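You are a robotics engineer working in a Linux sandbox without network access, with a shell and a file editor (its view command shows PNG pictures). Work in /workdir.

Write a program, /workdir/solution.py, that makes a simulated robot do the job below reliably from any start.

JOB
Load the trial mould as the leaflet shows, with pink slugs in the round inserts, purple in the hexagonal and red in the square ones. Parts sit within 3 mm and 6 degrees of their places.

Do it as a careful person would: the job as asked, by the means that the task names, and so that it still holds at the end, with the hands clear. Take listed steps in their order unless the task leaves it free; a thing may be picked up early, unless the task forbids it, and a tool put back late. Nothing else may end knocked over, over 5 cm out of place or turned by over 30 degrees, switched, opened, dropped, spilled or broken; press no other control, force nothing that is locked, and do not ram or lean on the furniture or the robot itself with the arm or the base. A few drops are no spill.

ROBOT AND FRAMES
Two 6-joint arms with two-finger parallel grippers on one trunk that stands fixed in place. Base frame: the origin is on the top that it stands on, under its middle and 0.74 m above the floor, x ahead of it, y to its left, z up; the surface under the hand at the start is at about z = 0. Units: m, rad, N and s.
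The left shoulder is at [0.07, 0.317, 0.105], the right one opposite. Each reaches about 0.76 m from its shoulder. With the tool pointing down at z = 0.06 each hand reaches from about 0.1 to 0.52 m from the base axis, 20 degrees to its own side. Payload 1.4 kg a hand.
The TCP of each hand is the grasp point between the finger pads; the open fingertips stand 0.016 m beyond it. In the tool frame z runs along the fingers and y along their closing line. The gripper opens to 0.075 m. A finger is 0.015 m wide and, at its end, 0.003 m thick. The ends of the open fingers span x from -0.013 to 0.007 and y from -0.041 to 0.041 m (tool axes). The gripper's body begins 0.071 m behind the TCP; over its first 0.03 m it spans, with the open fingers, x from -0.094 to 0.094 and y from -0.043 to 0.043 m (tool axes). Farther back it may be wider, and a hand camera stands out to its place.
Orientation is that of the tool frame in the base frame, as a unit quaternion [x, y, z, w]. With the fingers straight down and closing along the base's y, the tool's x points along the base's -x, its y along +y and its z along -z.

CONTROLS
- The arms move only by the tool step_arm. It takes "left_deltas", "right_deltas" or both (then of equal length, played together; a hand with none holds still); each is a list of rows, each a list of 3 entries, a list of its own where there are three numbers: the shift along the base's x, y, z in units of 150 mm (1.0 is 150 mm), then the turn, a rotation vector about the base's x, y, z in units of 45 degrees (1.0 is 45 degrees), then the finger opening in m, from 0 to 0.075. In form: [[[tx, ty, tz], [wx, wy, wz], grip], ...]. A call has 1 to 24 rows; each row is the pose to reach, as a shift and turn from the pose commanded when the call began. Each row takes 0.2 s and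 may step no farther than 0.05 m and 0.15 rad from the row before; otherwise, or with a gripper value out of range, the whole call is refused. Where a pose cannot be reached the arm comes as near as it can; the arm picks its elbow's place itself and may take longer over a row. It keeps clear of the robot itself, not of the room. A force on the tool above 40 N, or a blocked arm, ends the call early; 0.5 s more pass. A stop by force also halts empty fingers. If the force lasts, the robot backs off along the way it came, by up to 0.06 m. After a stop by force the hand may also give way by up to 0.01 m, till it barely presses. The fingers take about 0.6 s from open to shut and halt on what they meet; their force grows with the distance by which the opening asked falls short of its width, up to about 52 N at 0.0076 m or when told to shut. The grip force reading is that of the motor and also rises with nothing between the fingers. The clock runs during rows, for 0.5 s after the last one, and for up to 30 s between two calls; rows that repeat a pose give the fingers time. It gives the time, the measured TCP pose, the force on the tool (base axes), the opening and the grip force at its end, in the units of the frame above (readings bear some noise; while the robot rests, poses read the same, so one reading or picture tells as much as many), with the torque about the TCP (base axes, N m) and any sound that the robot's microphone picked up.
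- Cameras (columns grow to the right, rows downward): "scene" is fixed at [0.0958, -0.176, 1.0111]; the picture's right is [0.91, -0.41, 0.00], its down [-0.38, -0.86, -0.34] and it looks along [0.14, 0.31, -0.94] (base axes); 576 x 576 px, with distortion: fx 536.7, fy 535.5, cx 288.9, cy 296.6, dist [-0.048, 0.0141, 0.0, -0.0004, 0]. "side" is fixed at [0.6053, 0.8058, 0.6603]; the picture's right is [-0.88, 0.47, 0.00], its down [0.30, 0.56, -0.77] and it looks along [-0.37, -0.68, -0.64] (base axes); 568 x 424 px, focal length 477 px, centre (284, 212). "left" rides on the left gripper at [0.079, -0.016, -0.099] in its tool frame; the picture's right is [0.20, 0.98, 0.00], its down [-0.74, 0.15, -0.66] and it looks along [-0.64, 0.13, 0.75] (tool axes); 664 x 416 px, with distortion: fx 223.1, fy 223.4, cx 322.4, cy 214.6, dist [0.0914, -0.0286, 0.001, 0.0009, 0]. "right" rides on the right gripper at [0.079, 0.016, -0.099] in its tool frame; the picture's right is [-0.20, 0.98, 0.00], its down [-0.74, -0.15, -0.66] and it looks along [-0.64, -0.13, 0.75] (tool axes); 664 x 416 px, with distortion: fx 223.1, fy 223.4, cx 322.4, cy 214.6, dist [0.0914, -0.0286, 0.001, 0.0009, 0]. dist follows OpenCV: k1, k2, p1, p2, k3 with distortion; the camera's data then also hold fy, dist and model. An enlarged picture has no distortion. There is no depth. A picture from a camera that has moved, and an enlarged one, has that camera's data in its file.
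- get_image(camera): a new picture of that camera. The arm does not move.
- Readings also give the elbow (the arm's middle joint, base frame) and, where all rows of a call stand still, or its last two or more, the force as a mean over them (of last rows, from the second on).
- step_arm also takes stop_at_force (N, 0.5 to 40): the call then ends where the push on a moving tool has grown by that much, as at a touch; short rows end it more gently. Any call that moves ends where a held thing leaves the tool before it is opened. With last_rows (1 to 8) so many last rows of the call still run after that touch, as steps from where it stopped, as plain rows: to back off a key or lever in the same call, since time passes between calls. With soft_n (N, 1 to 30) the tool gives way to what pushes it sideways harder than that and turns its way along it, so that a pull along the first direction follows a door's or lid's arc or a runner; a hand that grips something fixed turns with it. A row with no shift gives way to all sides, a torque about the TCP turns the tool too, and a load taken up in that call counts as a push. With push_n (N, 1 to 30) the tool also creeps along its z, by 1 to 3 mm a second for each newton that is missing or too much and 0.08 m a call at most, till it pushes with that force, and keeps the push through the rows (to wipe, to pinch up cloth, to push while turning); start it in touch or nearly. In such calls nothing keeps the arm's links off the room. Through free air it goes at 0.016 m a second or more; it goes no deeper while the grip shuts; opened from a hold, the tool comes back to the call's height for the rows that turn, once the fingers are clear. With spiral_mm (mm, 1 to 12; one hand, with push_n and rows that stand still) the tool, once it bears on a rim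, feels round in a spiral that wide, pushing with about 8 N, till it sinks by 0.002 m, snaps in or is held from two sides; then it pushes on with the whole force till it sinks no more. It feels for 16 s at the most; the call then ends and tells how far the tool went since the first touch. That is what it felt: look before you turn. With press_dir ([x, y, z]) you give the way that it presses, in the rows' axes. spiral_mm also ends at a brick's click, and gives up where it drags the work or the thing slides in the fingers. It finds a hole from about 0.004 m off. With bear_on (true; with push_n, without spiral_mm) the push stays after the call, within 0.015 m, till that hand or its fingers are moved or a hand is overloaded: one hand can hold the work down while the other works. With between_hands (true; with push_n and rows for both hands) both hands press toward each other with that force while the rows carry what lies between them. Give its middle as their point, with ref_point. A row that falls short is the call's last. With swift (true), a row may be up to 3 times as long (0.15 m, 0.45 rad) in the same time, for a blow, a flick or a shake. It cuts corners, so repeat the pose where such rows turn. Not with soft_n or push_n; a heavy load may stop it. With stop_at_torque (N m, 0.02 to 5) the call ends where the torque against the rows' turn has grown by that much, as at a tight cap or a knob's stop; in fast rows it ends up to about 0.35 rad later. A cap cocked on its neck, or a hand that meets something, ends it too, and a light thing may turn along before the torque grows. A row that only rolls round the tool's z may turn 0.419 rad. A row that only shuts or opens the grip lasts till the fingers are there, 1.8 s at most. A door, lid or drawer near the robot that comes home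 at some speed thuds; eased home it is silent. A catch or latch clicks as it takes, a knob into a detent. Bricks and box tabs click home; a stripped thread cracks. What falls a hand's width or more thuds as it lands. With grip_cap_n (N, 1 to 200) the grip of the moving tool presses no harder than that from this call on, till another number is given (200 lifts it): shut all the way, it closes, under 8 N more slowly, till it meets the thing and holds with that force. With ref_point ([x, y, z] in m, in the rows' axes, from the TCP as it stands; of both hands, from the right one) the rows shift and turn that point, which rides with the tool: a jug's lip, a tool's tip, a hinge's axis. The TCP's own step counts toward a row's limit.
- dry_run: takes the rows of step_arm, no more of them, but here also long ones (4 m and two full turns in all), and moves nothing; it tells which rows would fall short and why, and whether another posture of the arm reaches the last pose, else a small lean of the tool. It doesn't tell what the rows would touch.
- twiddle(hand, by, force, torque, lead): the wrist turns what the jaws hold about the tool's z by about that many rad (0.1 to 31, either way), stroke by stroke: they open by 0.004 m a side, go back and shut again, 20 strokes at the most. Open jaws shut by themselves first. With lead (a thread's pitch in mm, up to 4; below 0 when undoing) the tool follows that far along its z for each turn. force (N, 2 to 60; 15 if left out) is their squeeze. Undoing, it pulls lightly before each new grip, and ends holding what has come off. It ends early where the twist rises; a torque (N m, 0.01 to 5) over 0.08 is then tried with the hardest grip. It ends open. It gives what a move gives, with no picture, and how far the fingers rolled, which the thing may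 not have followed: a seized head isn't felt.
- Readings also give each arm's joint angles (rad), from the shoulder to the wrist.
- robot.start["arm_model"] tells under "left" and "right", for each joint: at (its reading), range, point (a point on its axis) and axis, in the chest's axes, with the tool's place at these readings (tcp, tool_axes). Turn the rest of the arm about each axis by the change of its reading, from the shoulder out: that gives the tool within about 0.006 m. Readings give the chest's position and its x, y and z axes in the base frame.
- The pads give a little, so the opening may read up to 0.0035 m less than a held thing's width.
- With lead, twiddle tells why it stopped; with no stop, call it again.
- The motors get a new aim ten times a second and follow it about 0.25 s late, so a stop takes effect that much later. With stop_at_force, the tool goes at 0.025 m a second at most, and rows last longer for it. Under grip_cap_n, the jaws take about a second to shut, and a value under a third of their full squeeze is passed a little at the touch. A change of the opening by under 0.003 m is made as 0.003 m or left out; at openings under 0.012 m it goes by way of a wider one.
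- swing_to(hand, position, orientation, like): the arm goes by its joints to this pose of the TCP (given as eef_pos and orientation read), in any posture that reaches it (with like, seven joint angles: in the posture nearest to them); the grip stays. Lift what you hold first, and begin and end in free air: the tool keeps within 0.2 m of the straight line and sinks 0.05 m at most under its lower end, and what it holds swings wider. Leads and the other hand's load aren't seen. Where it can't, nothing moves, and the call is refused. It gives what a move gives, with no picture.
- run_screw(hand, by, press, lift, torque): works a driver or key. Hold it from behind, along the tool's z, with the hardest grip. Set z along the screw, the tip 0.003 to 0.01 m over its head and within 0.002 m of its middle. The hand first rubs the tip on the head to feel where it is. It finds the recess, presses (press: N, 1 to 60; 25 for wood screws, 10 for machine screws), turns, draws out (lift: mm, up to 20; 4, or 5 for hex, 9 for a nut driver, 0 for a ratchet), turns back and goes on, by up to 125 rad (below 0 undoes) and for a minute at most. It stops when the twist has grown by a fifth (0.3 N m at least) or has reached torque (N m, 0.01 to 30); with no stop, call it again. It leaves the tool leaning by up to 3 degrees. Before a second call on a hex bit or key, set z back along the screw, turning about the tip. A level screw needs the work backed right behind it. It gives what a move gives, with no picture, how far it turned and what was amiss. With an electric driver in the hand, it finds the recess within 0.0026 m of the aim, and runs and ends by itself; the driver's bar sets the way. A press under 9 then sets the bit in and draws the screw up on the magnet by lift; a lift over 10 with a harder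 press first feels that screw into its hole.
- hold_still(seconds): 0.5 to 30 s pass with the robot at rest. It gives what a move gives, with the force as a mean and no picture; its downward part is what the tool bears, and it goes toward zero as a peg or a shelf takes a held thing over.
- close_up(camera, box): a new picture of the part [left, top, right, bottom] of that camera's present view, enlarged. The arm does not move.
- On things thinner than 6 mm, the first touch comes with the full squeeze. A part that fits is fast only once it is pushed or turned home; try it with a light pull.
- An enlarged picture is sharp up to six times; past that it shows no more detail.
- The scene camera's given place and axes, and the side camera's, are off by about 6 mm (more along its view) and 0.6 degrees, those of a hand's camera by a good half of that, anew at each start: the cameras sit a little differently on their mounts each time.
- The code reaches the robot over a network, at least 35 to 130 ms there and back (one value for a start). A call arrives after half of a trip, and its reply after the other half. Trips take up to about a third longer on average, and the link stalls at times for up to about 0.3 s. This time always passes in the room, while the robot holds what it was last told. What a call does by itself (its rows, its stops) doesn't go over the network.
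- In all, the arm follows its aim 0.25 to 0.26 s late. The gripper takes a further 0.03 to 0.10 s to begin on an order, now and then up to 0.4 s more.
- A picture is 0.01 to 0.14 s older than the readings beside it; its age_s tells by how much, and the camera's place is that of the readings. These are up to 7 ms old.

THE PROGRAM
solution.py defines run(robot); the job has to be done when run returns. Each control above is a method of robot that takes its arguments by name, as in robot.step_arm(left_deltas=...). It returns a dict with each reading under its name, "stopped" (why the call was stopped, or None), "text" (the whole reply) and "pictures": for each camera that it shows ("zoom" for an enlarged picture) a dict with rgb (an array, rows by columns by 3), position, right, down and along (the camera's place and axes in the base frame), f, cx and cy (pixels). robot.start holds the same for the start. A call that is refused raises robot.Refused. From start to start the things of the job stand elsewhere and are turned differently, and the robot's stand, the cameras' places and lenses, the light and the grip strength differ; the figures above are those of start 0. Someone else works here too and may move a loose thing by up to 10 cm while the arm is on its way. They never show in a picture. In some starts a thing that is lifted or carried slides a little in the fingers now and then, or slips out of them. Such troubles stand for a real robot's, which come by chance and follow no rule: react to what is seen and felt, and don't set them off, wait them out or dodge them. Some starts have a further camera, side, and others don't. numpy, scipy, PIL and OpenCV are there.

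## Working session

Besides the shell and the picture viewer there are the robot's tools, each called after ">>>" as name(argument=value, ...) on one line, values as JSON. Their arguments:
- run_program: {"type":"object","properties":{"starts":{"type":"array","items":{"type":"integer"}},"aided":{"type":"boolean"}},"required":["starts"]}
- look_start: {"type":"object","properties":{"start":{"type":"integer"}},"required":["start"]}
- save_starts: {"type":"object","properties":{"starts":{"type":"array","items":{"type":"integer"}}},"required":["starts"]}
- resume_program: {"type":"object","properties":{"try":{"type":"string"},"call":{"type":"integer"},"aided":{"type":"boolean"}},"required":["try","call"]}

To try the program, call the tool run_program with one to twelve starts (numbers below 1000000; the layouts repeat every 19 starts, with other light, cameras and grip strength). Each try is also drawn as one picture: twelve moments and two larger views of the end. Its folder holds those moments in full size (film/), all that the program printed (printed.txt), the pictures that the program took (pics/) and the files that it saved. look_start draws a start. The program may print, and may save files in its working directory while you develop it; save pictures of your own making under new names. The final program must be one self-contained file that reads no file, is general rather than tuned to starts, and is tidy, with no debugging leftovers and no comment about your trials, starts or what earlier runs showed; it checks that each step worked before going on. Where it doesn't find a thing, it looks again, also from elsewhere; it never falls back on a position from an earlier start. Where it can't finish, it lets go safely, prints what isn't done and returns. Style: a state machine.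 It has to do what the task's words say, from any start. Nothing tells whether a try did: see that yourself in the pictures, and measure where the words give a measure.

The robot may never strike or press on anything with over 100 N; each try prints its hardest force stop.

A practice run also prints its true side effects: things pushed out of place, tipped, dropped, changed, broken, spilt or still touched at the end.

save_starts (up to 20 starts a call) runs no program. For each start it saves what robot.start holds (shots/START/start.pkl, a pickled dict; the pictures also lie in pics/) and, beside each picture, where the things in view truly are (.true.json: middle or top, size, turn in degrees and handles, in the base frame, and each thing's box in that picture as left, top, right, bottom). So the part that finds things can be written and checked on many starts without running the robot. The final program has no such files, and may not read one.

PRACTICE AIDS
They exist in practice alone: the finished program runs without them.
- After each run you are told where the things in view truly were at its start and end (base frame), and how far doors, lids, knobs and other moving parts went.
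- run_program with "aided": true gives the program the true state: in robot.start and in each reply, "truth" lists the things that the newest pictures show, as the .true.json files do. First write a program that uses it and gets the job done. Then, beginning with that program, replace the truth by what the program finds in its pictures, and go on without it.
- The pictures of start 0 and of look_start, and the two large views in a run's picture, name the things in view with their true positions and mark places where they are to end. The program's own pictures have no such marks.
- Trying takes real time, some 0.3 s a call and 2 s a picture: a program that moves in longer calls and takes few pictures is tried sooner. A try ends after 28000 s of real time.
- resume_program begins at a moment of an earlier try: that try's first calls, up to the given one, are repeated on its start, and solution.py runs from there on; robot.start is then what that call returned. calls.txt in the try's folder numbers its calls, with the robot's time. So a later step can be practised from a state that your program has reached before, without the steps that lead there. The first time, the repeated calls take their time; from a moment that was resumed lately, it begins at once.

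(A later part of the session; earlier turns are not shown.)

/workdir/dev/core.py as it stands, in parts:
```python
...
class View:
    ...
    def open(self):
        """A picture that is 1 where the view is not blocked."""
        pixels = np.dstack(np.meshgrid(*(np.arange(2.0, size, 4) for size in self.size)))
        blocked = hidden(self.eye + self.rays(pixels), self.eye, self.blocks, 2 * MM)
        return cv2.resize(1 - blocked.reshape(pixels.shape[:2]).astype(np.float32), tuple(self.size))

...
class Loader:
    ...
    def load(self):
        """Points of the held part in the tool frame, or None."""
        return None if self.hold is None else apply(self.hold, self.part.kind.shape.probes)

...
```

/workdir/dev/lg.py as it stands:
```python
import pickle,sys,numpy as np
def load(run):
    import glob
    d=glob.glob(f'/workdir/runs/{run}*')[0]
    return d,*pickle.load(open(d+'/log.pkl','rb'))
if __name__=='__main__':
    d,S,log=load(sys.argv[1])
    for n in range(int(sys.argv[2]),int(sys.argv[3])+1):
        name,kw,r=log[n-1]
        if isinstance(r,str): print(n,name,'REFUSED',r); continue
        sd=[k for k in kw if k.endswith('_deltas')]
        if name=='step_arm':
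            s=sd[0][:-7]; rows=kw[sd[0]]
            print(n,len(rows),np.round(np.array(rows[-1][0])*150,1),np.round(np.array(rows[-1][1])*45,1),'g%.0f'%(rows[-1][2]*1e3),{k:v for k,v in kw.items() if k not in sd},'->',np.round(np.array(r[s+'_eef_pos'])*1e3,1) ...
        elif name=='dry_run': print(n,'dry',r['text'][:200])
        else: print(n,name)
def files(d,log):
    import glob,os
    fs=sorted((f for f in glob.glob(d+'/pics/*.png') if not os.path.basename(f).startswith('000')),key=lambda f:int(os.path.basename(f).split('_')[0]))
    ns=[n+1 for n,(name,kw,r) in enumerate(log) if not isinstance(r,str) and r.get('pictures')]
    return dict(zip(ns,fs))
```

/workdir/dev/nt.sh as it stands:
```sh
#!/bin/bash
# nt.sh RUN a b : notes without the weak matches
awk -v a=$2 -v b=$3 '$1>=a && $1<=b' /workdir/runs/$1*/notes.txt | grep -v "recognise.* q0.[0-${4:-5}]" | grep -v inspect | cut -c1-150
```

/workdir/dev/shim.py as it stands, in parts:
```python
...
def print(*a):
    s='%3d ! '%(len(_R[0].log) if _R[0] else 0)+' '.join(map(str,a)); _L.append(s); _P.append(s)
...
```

```bash
cd /workdir && python - <<'E'
import pickle
s,log=pickle.load(open('runs/041_start1105/log.pkl','rb'))
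for i in [341,342,343,344,345,352,353,354]:
    n,kw,r=log[i]
    print(i+1,n,r['text'][:900] if isinstance(r,dict) else r)
    print('----')
E
bash dev/nt.sh 041_start1105 325 360
```

```text
342 step_arm clock: 437.9
left_eef_pos: [0.3977, 0.2976, 0.1388]
left_orientation: [-0.003, 1.0, -0.003, 0.0]
left_contact_force: [0.6, 0.3, -0.4]
left_torque: [0.01, -0.02, -0.01]
left_grip_width: 0.0751
left_grip_force: 0.1
left_joint angles: [0.003, 0.438, 0.0, 1.236, 1.47, 1.566, 0.009]
left_elbow: [0.1922, 0.3001, 0.3441]
right_eef_pos: [0.11, -0.2048, 0.035]
right_orientation: [-0.108, 0.99, -0.007, -0.085]
right_contact_force: [0.2, 1.2, 0.8]
right_torque: [-0.02, -0.02, -0.03]
right_grip_width: 0.0456
right_grip_force: 0.1
right_joint angles: [0.74, -0.316, 0.0, 2.496, 1.105, 1.482, 0.517]
right_elbow: [0.0139, -0.342, 0.356]
right joints allow a turn about the tool's z of: [0.0, -0.349]
chest position: [0.0, 0.0001, 0.105]
chest axes: [[1.0, 0.0, 0.0], [0.0, 1.0, 0.0], [0.0, 0.0, 1.0]]
----
343 step_arm clock: 439.7
left_eef_pos: [0.3977, 0.2976, 0.1388]
left_orientation: [-0.003, 1.0, -0.003, 0.0]
left_contact_force: [0.2, 0.4, -0.4]
left_mean force: [0.11, 0.01, -0.08]
left_torque: [0.0, -0.03, 0.0]
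left_grip_width: 0.0751
left_grip_force: 0.1
left_joint angles: [0.003, 0.438, 0.0, 1.236, 1.47, 1.566, 0.009]
left_elbow: [0.1922, 0.3001, 0.3441]
right_eef_pos: [0.1096, -0.2046, 0.035]
right_orientation: [-0.109, 0.99, -0.007, -0.084]
right_contact_force: [-0.6, -1.9, 0.1]
right_mean force: [0.34, -0.15, 0.1]
right_torque: [0.0, 0.02, 0.01]
right_grip_width: 0.0316
right_grip_force: 20.6
right_joint angles: [0.745, -0.318, 0.0, 2.498, 1.105, 1.482, 0.52]
right_elbow: [0.0139, -0.342, 0.356]
right joints allow a turn about the tool's z of: [0.0, -0.349]
chest position: [0.0, 0.0001, 0.105]
chest axes: [[1.0, 0.0, 0.0], [0.0, 1.0, 0.0], [0.0, 0.0, 1.0]]
----
344 step_arm clock: 440.9
left_eef_pos: [0.3977, 0.2976, 0.1388]
left_orientation: [-0.003, 1.0, -0.003, 0.0]
left_contact_force: [-0.1, 0.5, 0.7]
left_torque: [-0.02, 0.01, -0.02]
left_grip_width: 0.0751
left_grip_force: 0.0
left_joint angles: [0.003, 0.438, 0.0, 1.236, 1.47, 1.566, 0.009]
left_elbow: [0.1922, 0.3001, 0.3441]
right_eef_pos: [0.1106, -0.203, 0.0436]
right_orientation: [-0.109, 0.991, -0.004, -0.081]
right_contact_force: [0.7, -0.3, -3.4]
right_torque: [0.0, -0.01, -0.02]
right_grip_width: 0.0316
right_grip_force: 20.9
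right_joint angles: [0.749, -0.332, 0.0, 2.47, 1.14, 1.482, 0.522]
right_elbow: [0.011, -0.3451, 0.3552]
right hand out of reach, approached as far as the arm can: row 3 (row 3: the arm would meet the robot's body; short by 0.012 m and 0.0 rad)
right joints allow a turn about the tool's z of: [0.0, -0.349]
chest position: [0.0, 0.0001, 0.105]
chest axes: [[1.0, 0.0, 0.0
----
345 step_arm clock: 441.7
left_eef_pos: [0.3977, 0.2976, 0.1388]
left_orientation: [-0.003, 1.0, -0.003, 0.0]
left_contact_force: [0.1, 0.5, -0.1]
left_torque: [0.02, -0.03, 0.0]
left_grip_width: 0.0751
left_grip_force: 0.1
left_joint angles: [0.003, 0.438, 0.0, 1.236, 1.47, 1.566, 0.009]
left_elbow: [0.1922, 0.3001, 0.3441]
right_eef_pos: [0.1108, -0.2032, 0.0442]
right_orientation: [-0.109, 0.991, -0.004, -0.081]
right_contact_force: [0.1, -0.8, -3.6]
right_torque: [0.01, 0.02, -0.05]
right_grip_width: 0.0316
right_grip_force: 20.8
right_joint angles: [0.747, -0.333, 0.0, 2.466, 1.143, 1.482, 0.522]
right_elbow: [0.011, -0.3451, 0.3552]
right hand out of reach, approached as far as the arm can: row 1 (row 1: the arm would meet the robot's body; short by 0.004 m and 0.0 rad)
right joints allow a turn about the tool's z of: [0.0, -0.349]
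chest position: [0.0, 0.0001, 0.105]
chest axes: [[1.0, 0.0, 0.
----
346 step_arm clock: 442.4
left_eef_pos: [0.3977, 0.2976, 0.1388]
left_orientation: [-0.003, 1.0, -0.003, 0.0]
left_contact_force: [-0.3, -0.8, 0.2]
left_torque: [0.0, -0.02, 0.0]
left_grip_width: 0.0751
left_grip_force: 0.0
left_joint angles: [0.003, 0.438, 0.0, 1.236, 1.47, 1.566, 0.009]
left_elbow: [0.1922, 0.3001, 0.3441]
right_eef_pos: [0.1109, -0.2031, 0.0442]
right_orientation: [-0.109, 0.991, -0.004, -0.08]
right_contact_force: [1.0, -0.4, -3.1]
right_torque: [0.03, 0.0, 0.01]
right_grip_width: 0.0316
right_grip_force: 20.9
right_joint angles: [0.747, -0.333, 0.0, 2.466, 1.143, 1.482, 0.522]
right_elbow: [0.011, -0.3451, 0.3552]
right hand out of reach, approached as far as the arm can: row 1 (row 1: the arm would meet the robot's body; short by 0.004 m and 0.0 rad)
right joints allow a turn about the tool's z of: [0.0, -0.349]
chest position: [0.0, 0.0001, 0.105]
chest axes: [[1.0, 0.0, 0.0],
----
353 step_arm clock: 447.9
left_eef_pos: [0.3977, 0.2976, 0.1388]
left_orientation: [-0.003, 1.0, -0.003, 0.0]
left_contact_force: [-0.4, 1.1, 0.6]
left_torque: [0.03, -0.02, -0.03]
left_grip_width: 0.0751
left_grip_force: 0.0
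left_joint angles: [0.003, 0.438, 0.0, 1.236, 1.47, 1.566, 0.009]
left_elbow: [0.1922, 0.3001, 0.3441]
right_eef_pos: [0.111, -0.203, 0.0444]
right_orientation: [-0.109, 0.991, -0.004, -0.08]
right_contact_force: [0.8, -0.6, -2.5]
right_torque: [0.0, -0.03, 0.02]
right_grip_width: 0.0316
right_grip_force: 21.2
right_joint angles: [0.747, -0.333, 0.0, 2.466, 1.143, 1.482, 0.522]
right_elbow: [0.011, -0.3451, 0.3552]
right hand out of reach, approached as far as the arm can: row 1 (row 1: the arm would meet the robot's body; short by 0.005 m and 0.0 rad)
right joints allow a turn about the tool's z of: [0.0, -0.349]
chest position: [0.0, 0.0001, 0.105]
chest axes: [[1.0, 0.0, 0.0]
----
354 step_arm clock: 448.9
left_eef_pos: [0.3977, 0.2976, 0.1388]
left_orientation: [-0.003, 1.0, -0.003, 0.0]
left_contact_force: [0.4, -0.4, 0.1]
left_torque: [0.02, 0.01, -0.02]
left_grip_width: 0.0751
left_grip_force: 0.0
left_joint angles: [0.003, 0.438, 0.0, 1.236, 1.47, 1.566, 0.009]
left_elbow: [0.1922, 0.3001, 0.3441]
right_eef_pos: [0.1111, -0.2028, 0.0496]
right_orientation: [-0.109, 0.991, -0.004, -0.081]
right_contact_force: [0.5, -0.2, -2.8]
right_torque: [0.02, 0.03, 0.01]
right_grip_width: 0.0316
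right_grip_force: 20.9
right_joint angles: [0.747, -0.339, 0.0, 2.447, 1.169, 1.482, 0.522]
right_elbow: [0.01, -0.346, 0.3541]
right hand out of reach, approached as far as the arm can: row 2 (row 2: the arm would meet the robot's body; short by 0.007 m and 0.0 rad)
right joints allow a turn about the tool's z of: [0.0, -0.524]
chest position: [0.0, 0.0001, 0.105]
chest axes: [[1.0, 0.0, 0.0]
----
355 step_arm clock: 450.9
left_eef_pos: [0.3977, 0.2975, 0.1388]
left_orientation: [-0.003, 1.0, -0.003, 0.0]
left_contact_force: [-0.1, 0.3, 0.2]
left_torque: [0.0, 0.04, 0.01]
left_grip_width: 0.0751
left_grip_force: 0.0
left_joint angles: [0.003, 0.438, 0.0, 1.236, 1.47, 1.566, 0.009]
left_elbow: [0.192, 0.299, 0.3441]
right_eef_pos: [0.1111, -0.2026, 0.1418]
right_orientation: [-0.112, 0.993, 0.038, -0.027]
right_contact_force: [0.4, 0.2, -4.0]
right_torque: [0.03, 0.01, 0.03]
right_grip_width: 0.0316
right_grip_force: 21.0
right_joint angles: [0.744, -0.501, 0.0, 2.143, 1.499, 1.477, 0.518]
right_elbow: [-0.0191, -0.372, 0.3371]
right joints allow a turn about the tool's z of: [0.349, -2.094]
chest position: [0.0, 0.0001, 0.105]
chest axes: [[1.0, 0.0, 0.0], [0.0, 1.0, 0.0], [0.0, 0.0, 1.0]]
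----
325  hold round insert q0.92 s0.66 c0.00 at(239 -298 89.9|0.2) d(0.1 -0.0 -0.1|0.0 -0.7)
325  sight mould q0.73 s0.72 c0.00 at(223 -354 0.2|0.3) d(0.9 -0.4 0.2|0.3 -0.1)
325  miss 17.0099
328  hold round insert q0.90 s0.66 c0.00 at(238 -301 34.4|0.5) d(-0.2 0.1 0.2|0.1 0.3)
328  sight mould q0.73 s0.61 c0.00 at(223 -354 -0.1|0.3) d(-0.1 0.2 -0.1|0.3 -0.0)
328  miss 2.2459
331 INSERT round insert t=1288
332  left 0.5805 0.6567 1.4714
334 CHECK round insert t=1292
335  check round insert q0.88 s0.66 c0.00 at(240 -299 14.9|0.2) d(0.1 -0.1 0.7|0.2 0.5)
335 CHOOSE  t=1294
337  plan seatings (0, 0) 5.0 5.4231
337 PICK round insert t=1295
339  pick round insert q0.82 s0.86 c0.76 at(121 -205 1.6|0.7) d(-3.6 -1.4 1.5|0.2 0.3)
341  pick round insert q0.80 s0.87 c0.72 at(122 -204 1.4|0.7) d(0.1 0.9 -0.2|0.1 -1.1)
343  grip round insert 0.0316
344 ! PICK: the arm stopped: the pose is out of reach
344 RECOVER round insert t=1312
345 ! RECOVER: the arm stopped: the pose is out of reach
345 RECOVER round insert t=1313
346 ! RECOVER: the arm stopped: the pose is out of reach
346 RECOVER round insert t=1314
347 ! RECOVER: the arm stopped: the pose is out of reach
347 RECOVER round insert t=1315
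348 ! RECOVER: the arm stopped: the pose is out of reach
348 RECOVER round insert t=1315
349 ! RECOVER: the arm stopped: the pose is out of reach
349 RECOVER round insert t=1316
350 ! RECOVER: the arm stopped: the pose is out of reach
350 RECOVER round insert t=1317
351 ! RECOVER: the arm stopped: the pose is out of reach
351 RECOVER round insert t=1317
352 ! RECOVER: the arm stopped: the pose is out of reach
352 RECOVER round insert t=1318
353 ! RECOVER: the arm stopped: the pose is out of reach
353 RECOVER round insert t=1319
354 ! RECOVER: the arm stopped: the pose is out of reach
354 RECOVER round insert t=1320
355 REVIEW  t=1322
358  sight mould q0.70 s0.76 c0.00 at(223 -354 -0.0|0.2) d(-0.7 -0.3 -0.0|0.2 0.0)
```

```bash
cd /workdir && grep -n '!' runs/041_start1029/notes.txt; grep -c . runs/041_start1029/notes.txt; grep -E '^ *[0-9]+ (SURVEY|SEARCH|REVIEW|SET_DOWN|PICK)' runs/041_start1029/notes.txt | tr '\n' ';'; echo; cat runs/041_start1029/printed.txt | tail -30
```

```text
319:299 ! PICK: the hexagonal insert has left the fingers
383:386 ! PICK: the hexagonal insert is not where it was
662:645 ! CHECK: the hexagonal insert is not in its place
805:831 ! PICK: the hand does not come to rest over the round insert
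1119
 26 SURVEY  t=56;212 PICK square insert t=646;239 PICK hexagonal insert t=763;264 PICK square insert t=943;291 PICK hexagonal insert t=1052;301 REVIEW  t=1106;324 SEARCH hexagonal insert t=1141;382 PICK hexagonal insert t=1860;387 REVIEW  t=1888;410 SURVEY  t=1910;622 PICK hexagonal insert t=2529;646 REVIEW  t=2592;669 SEARCH hexagonal insert t=2611;794 PICK round insert t=3627;818 PICK round insert t=3657;832 REVIEW  t=3670;853 SEARCH round insert t=3689;859 PICK round insert t=3697;881 PICK red slug t=3735;906 PICK pink slug t=3772;928 PICK purple slug t=3806;951 PICK red slug t=3831;978 PICK pink slug t=3857;1006 PICK purple slug t=3883;1032 PICK guide pin t=3911;1052 PICK guide pin t=3937;1076 PICK guide pin t=3966;1106 PICK guide pin t=3996;1125 REVIEW  t=4030;1154 PICK lid t=4057;1176 PICK thermometer t=4086;1201 REVIEW  t=4119;
1206 calls, 4126 s, 4 remarks
299 ! PICK: the hexagonal insert has left the fingers
386 ! PICK: the hexagonal insert is not where it was
645 ! CHECK: the hexagonal insert is not in its place
831 ! PICK: the hand does not come to rest over the round insert
```

```bash
cd /workdir && python dev/ends.py 041; cat dev/ends.py | head -30
```

```text
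"""ends.py BATCH -> pics/tmp.png : the end of each run, enlarged round the mould, with the last hand-camera picture"""
import sys,glob,os,numpy as np,cv2
from PIL import Image
tiles=[]
for d in sorted(sum((glob.glob(f'/workdir/runs/{b}*') for b in sys.argv[1:]),[])):
    im=np.array(Image.open(d+'/film.png').convert('RGB'))[600:,:640].astype(int)
    ys,xs=np.nonzero((im[...,0]>170)&(im[...,2]>170)&(im[...,1]<110))
    cx,cy=(int(np.median(xs)),int(np.median(ys))) if len(xs) else (320,200)
    pad=np.pad(im,((80,80),(80,80),(0,0))).astype(np.uint8)
    a=cv2.resize(pad[cy+10:cy+150,cx+10:cx+150],(220,220),interpolation=cv2.INTER_CUBIC)
    fs=sorted(glob.glob(d+'/pics/*.png'),key=lambda f:int(os.path.basename(f).split('_')[0]))
    b=np.array(Image.open(fs[-1]).convert('RGB')); h,w=b.shape[:2]; b=cv2.resize(b[:,(w-h)//2:(w+h)//2],(220,220),interpolation=cv2.INTER_AREA)
    t=np.ascontiguousarray(np.hstack([a,b])); cv2.putText(t,os.path.basename(d)[9:],(4,16),0,.55,(255,255,0),2); tiles.append(t)
while len(tiles)%3: tiles.append(tiles[0]*0)
Image.fromarray(np.vstack([np.hstack(tiles[i:i+3]) for i in range(0,len(tiles),3)])).save('/workdir/pics/tmp.png')
```

View /workdir/pics/tmp.png

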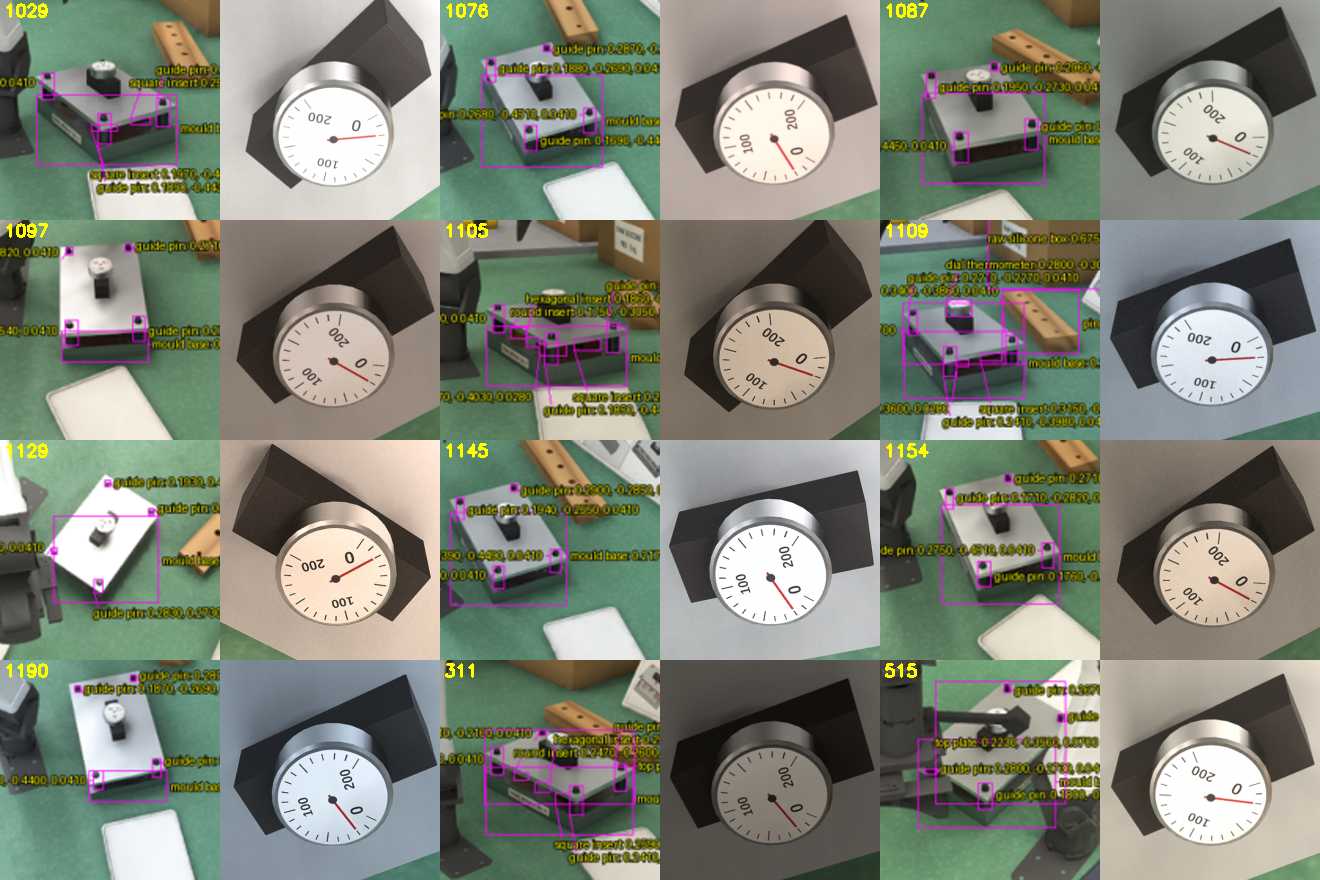

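```bash
cd /workdir && bash dev/nt.sh 041_start1029 291 410 | cut -c1-130; echo ......; bash dev/nt.sh 041_start1029 620 670 | cut -c1-130
```

```text
291  plan seatings (0, 0) 0.0 0.9021
291 PICK hexagonal insert t=1052
293  pick hexagonal insert q0.68 s0.85 c0.74 at(132 -59 4.8|1.2) d(-0.5 1.6 0.4|0.4 -0.3)
295  pick hexagonal insert q0.79 s0.85 c0.67 at(132 -59 4.8|1.3) d(-0.2 0.2 0.0|0.1 0.1)
298  grip hexagonal insert 0.0298
299 ! PICK: the hexagonal insert has left the fingers
299 RECOVER hexagonal insert t=1105
301 REVIEW  t=1106
304  sight mould q0.67 s0.86 c0.00 at(224 -354 -0.5|0.2) d(-1.4 2.5 -0.5|0.2 0.2)
313  sight mould q0.70 s0.89 c0.00 at(225 -354 -0.1|0.1) d(1.0 -0.2 0.4|0.1 0.4)
320  sight mould q0.75 s0.81 c0.00 at(225 -354 0.0|0.2) d(0.2 0.2 0.1|0.1 -0.6)
324 CHOOSE  t=1141
324 SEARCH hexagonal insert t=1141
328  recognise hexagonal insert q0.62 s0.85 c0.72 at(130 -55 4.9|1.2)
329  recognise hexagonal insert q0.65 s0.85 c0.72 at(130 -55 4.5|1.4)
340  recognise hexagonal insert q0.69 s0.85 c0.72 at(130 -55 4.2|1.2)
340  echoes 0.0
341  recognise hexagonal insert q0.63 s0.85 c0.72 at(131 -55 4.5|1.2)
342  recognise hexagonal insert q0.65 s0.85 c0.72 at(131 -55 4.5|1.3)
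352  recognise hexagonal insert q0.69 s0.85 c0.74 at(131 -55 4.3|1.6)
352  echoes 0.0
353  recognise hexagonal insert q0.66 s0.85 c0.74 at(131 -55 4.5|1.7)
360  recognise hexagonal insert q0.76 s0.22 c1.00 at(135 -52 35.4|148.4)
371  recognise hexagonal insert q0.60 s0.86 c0.61 at(130 -57 5.3|1.7)
372  recognise hexagonal insert q0.61 s0.86 c0.61 at(130 -57 5.3|1.7)
373  recognise hexagonal insert q0.61 s0.86 c0.61 at(130 -57 5.3|1.7)
380  recognise hexagonal insert q0.63 s0.07 c0.29 at(134 -57 31.8|148.7)
380 CHOOSE  t=1858
382  plan seatings (0, 0) 0.0 1.2158
382 PICK hexagonal insert t=1860
384  pick hexagonal insert q0.68 s0.85 c0.73 at(129 -54 4.5|1.4) d(-1.3 0.8 0.3|0.2 -0.0)
386  pick hexagonal insert q0.06 s0.39 c0.00 at(110 -33 32.2|94.3) d(-18.8 21.5 27.6|93.3 3.5)
386 ! PICK: the hexagonal insert is not where it was
386 RECOVER hexagonal insert t=1884
387 REVIEW  t=1888
390  sight mould q0.68 s0.87 c0.00 at(224 -354 -0.4|0.3) d(-1.1 -0.2 -0.4|0.3 0.2)
399  sight mould q0.69 s0.89 c0.00 at(224 -353 -0.3|0.3) d(0.8 0.5 0.2|0.3 0.4)
406  sight mould q0.74 s0.81 c0.00 at(225 -354 -0.0|0.3) d(0.0 -0.7 0.3|0.1 -0.5)
410 CHOOSE  t=1910
410 SURVEY  t=1910
......
622  plan seatings (0, 0) 0.0 0.7015
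622 PICK hexagonal insert t=2529
624  pick hexagonal insert q0.74 s0.85 c0.74 at(74 -56 4.8|1.8) d(-2.2 2.1 0.7|1.1 0.1)
626  pick hexagonal insert q0.76 s0.85 c0.67 at(74 -56 5.5|1.8) d(-0.0 0.2 0.7|0.0 0.1)
628  grip hexagonal insert 0.0298
629 CARRY hexagonal insert t=2545
630  hold hexagonal insert q0.70 s0.63 c0.00 at(75 -55 87.0|1.5) d(0.7 0.9 -0.2|0.4 -0.1)
632 ALIGN hexagonal insert t=2561
634  hold hexagonal insert q0.64 s0.64 c0.00 at(198 -362 89.4|0.3) d(-0.0 0.1 0.1|0.2 -0.1)
634  sight mould q0.69 s0.58 c0.00 at(224 -354 0.0|0.7) d(-0.5 0.0 0.0|0.7 0.2)
634  miss 17.0402
637  hold hexagonal insert q0.75 s0.66 c0.00 at(195 -359 33.9|1.0) d(-0.2 0.2 0.3|0.2 -0.0)
637  sight mould q0.67 s0.52 c0.00 at(225 -354 -0.8|0.2) d(0.6 0.2 -0.8|0.2 0.0)
637  miss 2.5893
640  hold hexagonal insert q0.77 s0.65 c0.00 at(197 -361 32.0|0.6) d(0.0 -0.1 -0.1|0.0 -0.0)
640  sight mould q0.69 s0.52 c0.00 at(225 -354 -0.4|0.3) d(0.2 -0.3 -0.4|0.3 -0.0)
640  miss 0.921
641 INSERT hexagonal insert t=2581
642  left -0.0573 1.0186 1.2254
644 CHECK hexagonal insert t=2584
645  check hexagonal insert q0.54 s0.62 c0.00 at(196 -360 14.6|1.7) d(-1.2 0.5 1.0|1.7 -0.3)
645 ! CHECK: the hexagonal insert is not in its place
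645 RECOVER hexagonal insert t=2590
646 REVIEW  t=2592
649  sight mould q0.66 s0.87 c0.00 at(224 -353 -0.3|0.3) d(-0.4 0.7 0.1|0.3 0.2)
658  sight mould q0.70 s0.89 c0.00 at(224 -354 -0.3|0.2) d(-0.1 -0.5 -0.0|0.1 -0.0)
665  sight mould q0.73 s0.81 c0.00 at(225 -354 0.2|0.2) d(0.6 -0.1 0.5|0.2 -0.4)
669 CHOOSE  t=2611
669 SEARCH hexagonal insert t=2611
```

```bash
cd /workdir && awk '$1>=645 && $1<=860' runs/041_start1029/notes.txt | grep -vE 'recognise .* q0\.[0-4]' | cut -c1-130 | head -130; cat dev/show.py
```

```text
645  check hexagonal insert q0.54 s0.62 c0.00 at(196 -360 14.6|1.7) d(-1.2 0.5 1.0|1.7 -0.3)
645 ! CHECK: the hexagonal insert is not in its place
645 RECOVER hexagonal insert t=2590
646 REVIEW  t=2592
649  sight mould q0.66 s0.87 c0.00 at(224 -353 -0.3|0.3) d(-0.4 0.7 0.1|0.3 0.2)
650  inspect square insert q0.85 s0.60 c0.98 at(263 -396 13.4|0.4) d(0.5 -0.4 -0.1|0.1 -0.3)
651  inspect hexagonal insert q0.51 s0.61 c1.00 at(252 -348 13.9|0.6) d(0.6 -0.4 0.2|0.9 0.1)
652  inspect square insert q0.86 s0.60 c0.92 at(208 -409 13.8|0.4) d(-0.2 -0.5 0.1|0.2 -0.2)
653  inspect round insert q0.41 s0.66 c0.00 at(184 -311 11.9|2.6) d(-1.3 -0.2 -2.1|2.8 0.1)
654  inspect round insert q0.42 s0.66 c0.00 at(235 -299 15.7|3.4) d(-5.8 -0.6 1.9|3.6 -0.1)
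655  inspect hexagonal insert q0.50 s0.68 c1.00 at(197 -360 14.1|1.5) d(-0.2 0.2 0.2|1.3 0.1)
658  sight mould q0.70 s0.89 c0.00 at(224 -354 -0.3|0.2) d(-0.1 -0.5 -0.0|0.1 -0.0)
659  inspect hexagonal insert q0.60 s0.67 c1.00 at(251 -348 14.0|0.6) d(-0.2 -0.2 0.3|0.4 0.0)
660  inspect round insert q0.42 s0.65 c0.00 at(182 -315 11.3|0.8) d(-3.5 -3.8 -2.6|0.9 0.0)
661  inspect round insert q0.27 s0.64 c0.00 at(236 -302 12.0|3.0) d(-4.7 -2.7 -1.9|3.0 -0.0)
662  inspect hexagonal insert q0.47 s0.68 c1.00 at(197 -361 14.0|0.5) d(-0.3 -0.3 0.2|0.6 -0.3)
665  sight mould q0.73 s0.81 c0.00 at(225 -354 0.2|0.2) d(0.6 -0.1 0.5|0.2 -0.4)
666  inspect hexagonal insert q0.59 s0.68 c1.00 at(252 -348 14.6|1.3) d(-0.1 0.2 0.3|1.3 0.2)
667  inspect round insert q0.53 s0.67 c0.00 at(186 -308 17.3|0.3) d(-0.0 2.9 3.0|0.1 -0.1)
668  inspect round insert q0.45 s0.67 c0.00 at(238 -297 16.3|1.1) d(-3.6 1.8 1.9|1.0 -0.1)
669  inspect hexagonal insert q0.46 s0.62 c1.00 at(197 -361 13.6|1.9) d(-0.9 -0.6 -0.6|2.0 -0.4)
669 CHOOSE  t=2611
669 SEARCH hexagonal insert t=2611
673  recognise hexagonal insert q0.59 s0.68 c1.00 at(197 -360 14.0|1.4)
674  recognise hexagonal insert q0.56 s0.68 c1.00 at(197 -360 14.5|1.7)
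689  recognise hexagonal insert q0.50 s0.68 c1.00 at(197 -360 14.0|0.2)
693  recognise hexagonal insert q0.53 s0.66 c0.02 at(217 -404 46.2|110.7)
701  recognise hexagonal insert q0.56 s1.00 c1.00 at(196 -350 58.8|149.3)
702  recognise hexagonal insert q0.56 s0.72 c1.00 at(196 -352 54.2|151.5)
704  recognise hexagonal insert q0.60 s0.94 c0.01 at(194 -407 40.5|90.2)
707  recognise hexagonal insert q0.63 s0.49 c1.00 at(252 -347 15.2|2.0)
708  recognise hexagonal insert q0.61 s0.46 c0.00 at(195 -411 33.1|91.4)
716  recognise hexagonal insert q0.64 s0.63 c1.00 at(194 -359 14.3|9.0)
717  recognise hexagonal insert q0.72 s0.88 c1.00 at(197 -361 14.7|1.9)
717  echoes 0.6253
718  recognise hexagonal insert q0.52 s0.70 c0.22 at(201 -393 44.5|68.3)
728  recognise hexagonal insert q0.58 s0.43 c1.00 at(252 -347 15.0|3.1)
738  recognise hexagonal insert q0.75 s0.39 c1.00 at(194 -362 15.9|4.6)
739  recognise hexagonal insert q0.72 s0.39 c1.00 at(195 -362 15.6|4.1)
750  recognise hexagonal insert q0.64 s0.68 c1.00 at(196 -359 14.5|1.6)
751  recognise hexagonal insert q0.59 s0.68 c1.00 at(196 -359 14.7|1.6)
757  recognise hexagonal insert q0.53 s0.80 c1.00 at(159 -295 56.3|88.2)
765  recognise hexagonal insert q0.65 s0.60 c1.00 at(197 -362 13.4|0.9)
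769  recognise hexagonal insert q0.51 s0.41 c1.00 at(251 -350 14.6|2.0)
781  recognise hexagonal insert q0.66 s0.65 c1.00 at(197 -360 12.6|1.2)
782  recognise hexagonal insert q0.64 s0.66 c1.00 at(197 -360 12.1|1.8)
792  recognise hexagonal insert q0.78 s0.66 c1.00 at(198 -362 14.7|4.4)
792  echoes 0.2879
792 CHOOSE  t=3623
794  plan seatings (0, 0) 10.0 10.1981
794 PICK round insert t=3627
798  pick round insert q0.81 s0.88 c0.82 at(193 -128 2.9|0.9) d(0.0 2.5 -0.3|0.2 -3.4)
800  pick round insert q0.80 s0.86 c0.72 at(194 -128 2.9|1.0) d(1.0 -0.7 0.0|0.2 -3.1)
802  grip round insert 0.0316
803 CARRY round insert t=3642
804  hold round insert q0.91 s0.65 c0.00 at(195 -128 86.5|1.2) d(0.8 -0.1 -0.2|0.2 0.2)
806 ALIGN round insert t=3645
808  hold round insert q0.90 s0.65 c0.00 at(241 -299 89.1|0.4) d(0.0 -0.0 -0.0|0.1 0.5)
808  sight mould q0.67 s0.78 c0.00 at(225 -354 -0.1|0.6) d(-0.1 0.4 -0.1|0.6 0.1)
808  miss 16.8176
811  hold round insert q0.90 s0.66 c0.00 at(240 -299 33.6|1.0) d(-0.2 0.2 0.2|0.2 0.7)
811  sight mould q0.57 s0.69 c0.00 at(225 -353 -0.7|0.9) d(0.1 0.8 -0.7|0.9 -0.0)
811  miss 1.6524
812 INSERT round insert t=3653
813  left 0.8412 0.5703 2.4976
815 CHECK round insert t=3655
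816  check round insert q0.85 s0.65 c0.00 at(241 -298 14.7|0.5) d(0.2 -0.2 0.7|0.4 0.1)
816 CHOOSE  t=3656
818  plan seatings (0, 0) 5.0 5.7947
818 PICK round insert t=3657
820  pick round insert q0.80 s0.87 c0.76 at(122 -203 1.9|1.4) d(-0.9 -0.7 -0.7|0.3 0.0)
822  pick round insert q0.79 s0.87 c0.73 at(123 -203 1.8|1.2) d(1.1 -0.0 -0.1|0.1 0.1)
824  pick round insert q0.80 s0.87 c0.74 at(123 -203 1.9|1.2) d(0.1 -0.0 0.1|0.0 -0.8)
826  pick round insert q0.79 s0.87 c0.73 at(123 -203 1.9|1.2) d(-0.0 -0.0 -0.0|0.0 -1.7)
828  pick round insert q0.78 s0.87 c0.73 at(123 -203 1.9|1.3) d(-0.0 0.1 0.0|0.0 -1.3)
830  pick round insert q0.79 s0.87 c0.74 at(123 -203 1.9|1.2) d(-0.0 -0.0 0.0|0.0 -1.1)
831 ! PICK: the hand does not come to rest over the round insert
831 RECOVER round insert t=3669
832 REVIEW  t=3670
835  sight mould q0.69 s0.87 c0.00 at(224 -354 0.3|0.4) d(-0.8 -1.3 0.3|0.4 0.2)
836  inspect square insert q0.85 s0.60 c0.98 at(263 -397 13.7|0.4) d(0.4 -0.3 -0.2|0.1 -0.5)
837  inspect hexagonal insert q0.51 s0.61 c1.00 at(252 -348 14.2|0.8) d(0.7 -0.3 -0.0|1.0 -0.1)
838  inspect square insert q0.86 s0.60 c0.93 at(208 -409 14.0|0.6) d(-0.4 -0.2 -0.2|0.2 -0.3)
839  inspect hexagonal insert q0.57 s0.68 c1.00 at(196 -360 14.3|1.5) d(-0.4 0.5 -0.1|1.1 -0.1)
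840  inspect round insert q0.83 s0.65 c0.89 at(240 -299 15.1|0.6) d(0.2 -0.0 0.6|0.3 0.0)
841  inspect round insert q0.40 s0.66 c0.00 at(183 -311 16.1|1.6) d(-2.7 0.5 1.4|1.9 0.0)
844  sight mould q0.70 s0.89 c0.00 at(224 -354 -0.1|0.2) d(0.0 0.3 -0.4|0.3 0.2)
845  inspect hexagonal insert q0.55 s0.67 c1.00 at(251 -348 14.3|0.3) d(0.1 -0.3 0.4|0.1 -0.3)
846  inspect hexagonal insert q0.54 s0.68 c1.00 at(196 -360 14.0|0.8) d(-0.4 -0.3 0.1|0.9 -0.5)
847  inspect round insert q0.41 s0.65 c0.00 at(182 -315 11.6|0.8) d(-3.3 -3.8 -2.5|1.1 0.0)
850  sight mould q0.72 s0.83 c0.00 at(225 -354 0.0|0.4) d(0.6 -0.4 0.1|0.2 -0.6)
851  inspect hexagonal insert q0.62 s0.68 c1.00 at(252 -348 14.5|1.3) d(-0.0 0.5 0.6|0.9 0.2)
852  inspect hexagonal insert q0.44 s0.62 c1.00 at(197 -361 13.6|2.0) d(-0.8 -0.3 -0.4|1.8 -0.3)
853  inspect round insert q0.52 s0.67 c0.00 at(186 -308 17.4|0.3) d(-0.2 3.4 3.0|0.1 -0.2)
853 CHOOSE  t=3689
853 SEARCH round insert t=3689
857  recognise round insert q0.76 s0.85 c0.84 at(123 -202 1.5|1.0)
857  echoes 0.0
857 CHOOSE  t=3695
859  plan seatings (0, 0) 0.0 0.9738
859 PICK round insert t=3697
import sys,cv2; sys.path.insert(0,'/workdir/dev')
from lg import *; from mont import mont
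d,S,log=load(sys.argv[1]); F=files(d,log); ns=[min(F,key=lambda k:abs(k-int(a))) for a in sys.argv[2:]]
mont([cv2.imread(F[n]) for n in ns],min(3,len(ns)) if len(ns)!=4 else 2,'/workdir/pics/tmp.png',labels=ns,bgr=True)
```

```bash
cd /workdir && python dev/show.py 041_start1029 645 655 662 669 651 293 && python dev/lg.py 041_start1029 818 832
```

```text
818 dry every row is in reach
819 10 [-118.2   86.4    3.7] [ 0.5 16.  30.5] g46 {} -> [ 112.6 -202.9  106.1] [0.1, 0.9, 1.9] 0.0455 
820 close_up
821 11 [ -2.4  -1.6 -50.5] [-0.1  0.7  0.2] g46 {'stop_at_force': 25} -> [ 109.7 -205.1   72.8] [0.4, 1.6, 1.3] 0.0455 
822 close_up
823 4 [  1.6   0.8 -17.4] [ 0.3 -0.1  0.3] g46 {'stop_at_force': 25} -> [ 109.8 -205.2   72.8] [-0.8, -0.7, -0.1] 0.0455 
824 close_up
825 4 [  1.6   0.9 -17.4] [ 0.3 -0.1 -0.5] g46 {'stop_at_force': 25} -> [ 109.8 -205.2   72.8] [-0.5, -1.0, 0.4] 0.0455 
826 close_up
827 4 [  1.6   1.  -17.4] [ 0.2 -0.2 -2.2] g46 {'stop_at_force': 25} -> [ 109.8 -205.2   72.8] [-1.5, 0.8, 0.7] 0.0455 
828 close_up
829 4 [  1.6   1.1 -17.4] [ 0.1 -0.2 -3.5] g46 {'stop_at_force': 25} -> [ 109.8 -205.2   72.8] [-0.5, 0.1, -0.1] 0.0455 
830 close_up
831 5 [  1.6   1.1 -17.4] [ 0.  -0.2 -4.6] g46 {'stop_at_force': 25} -> [ 109.8 -205.2   72.8] [-1.4, 0.3, -0.1] 0.0455 
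832 6 [ 0.4  1.  65.6] [ 5.6 -6.3  0.1] g46 {} -> [ 111.  -202.3  137.4] [0.3, -0.1, -0.6] 0.0455 
```

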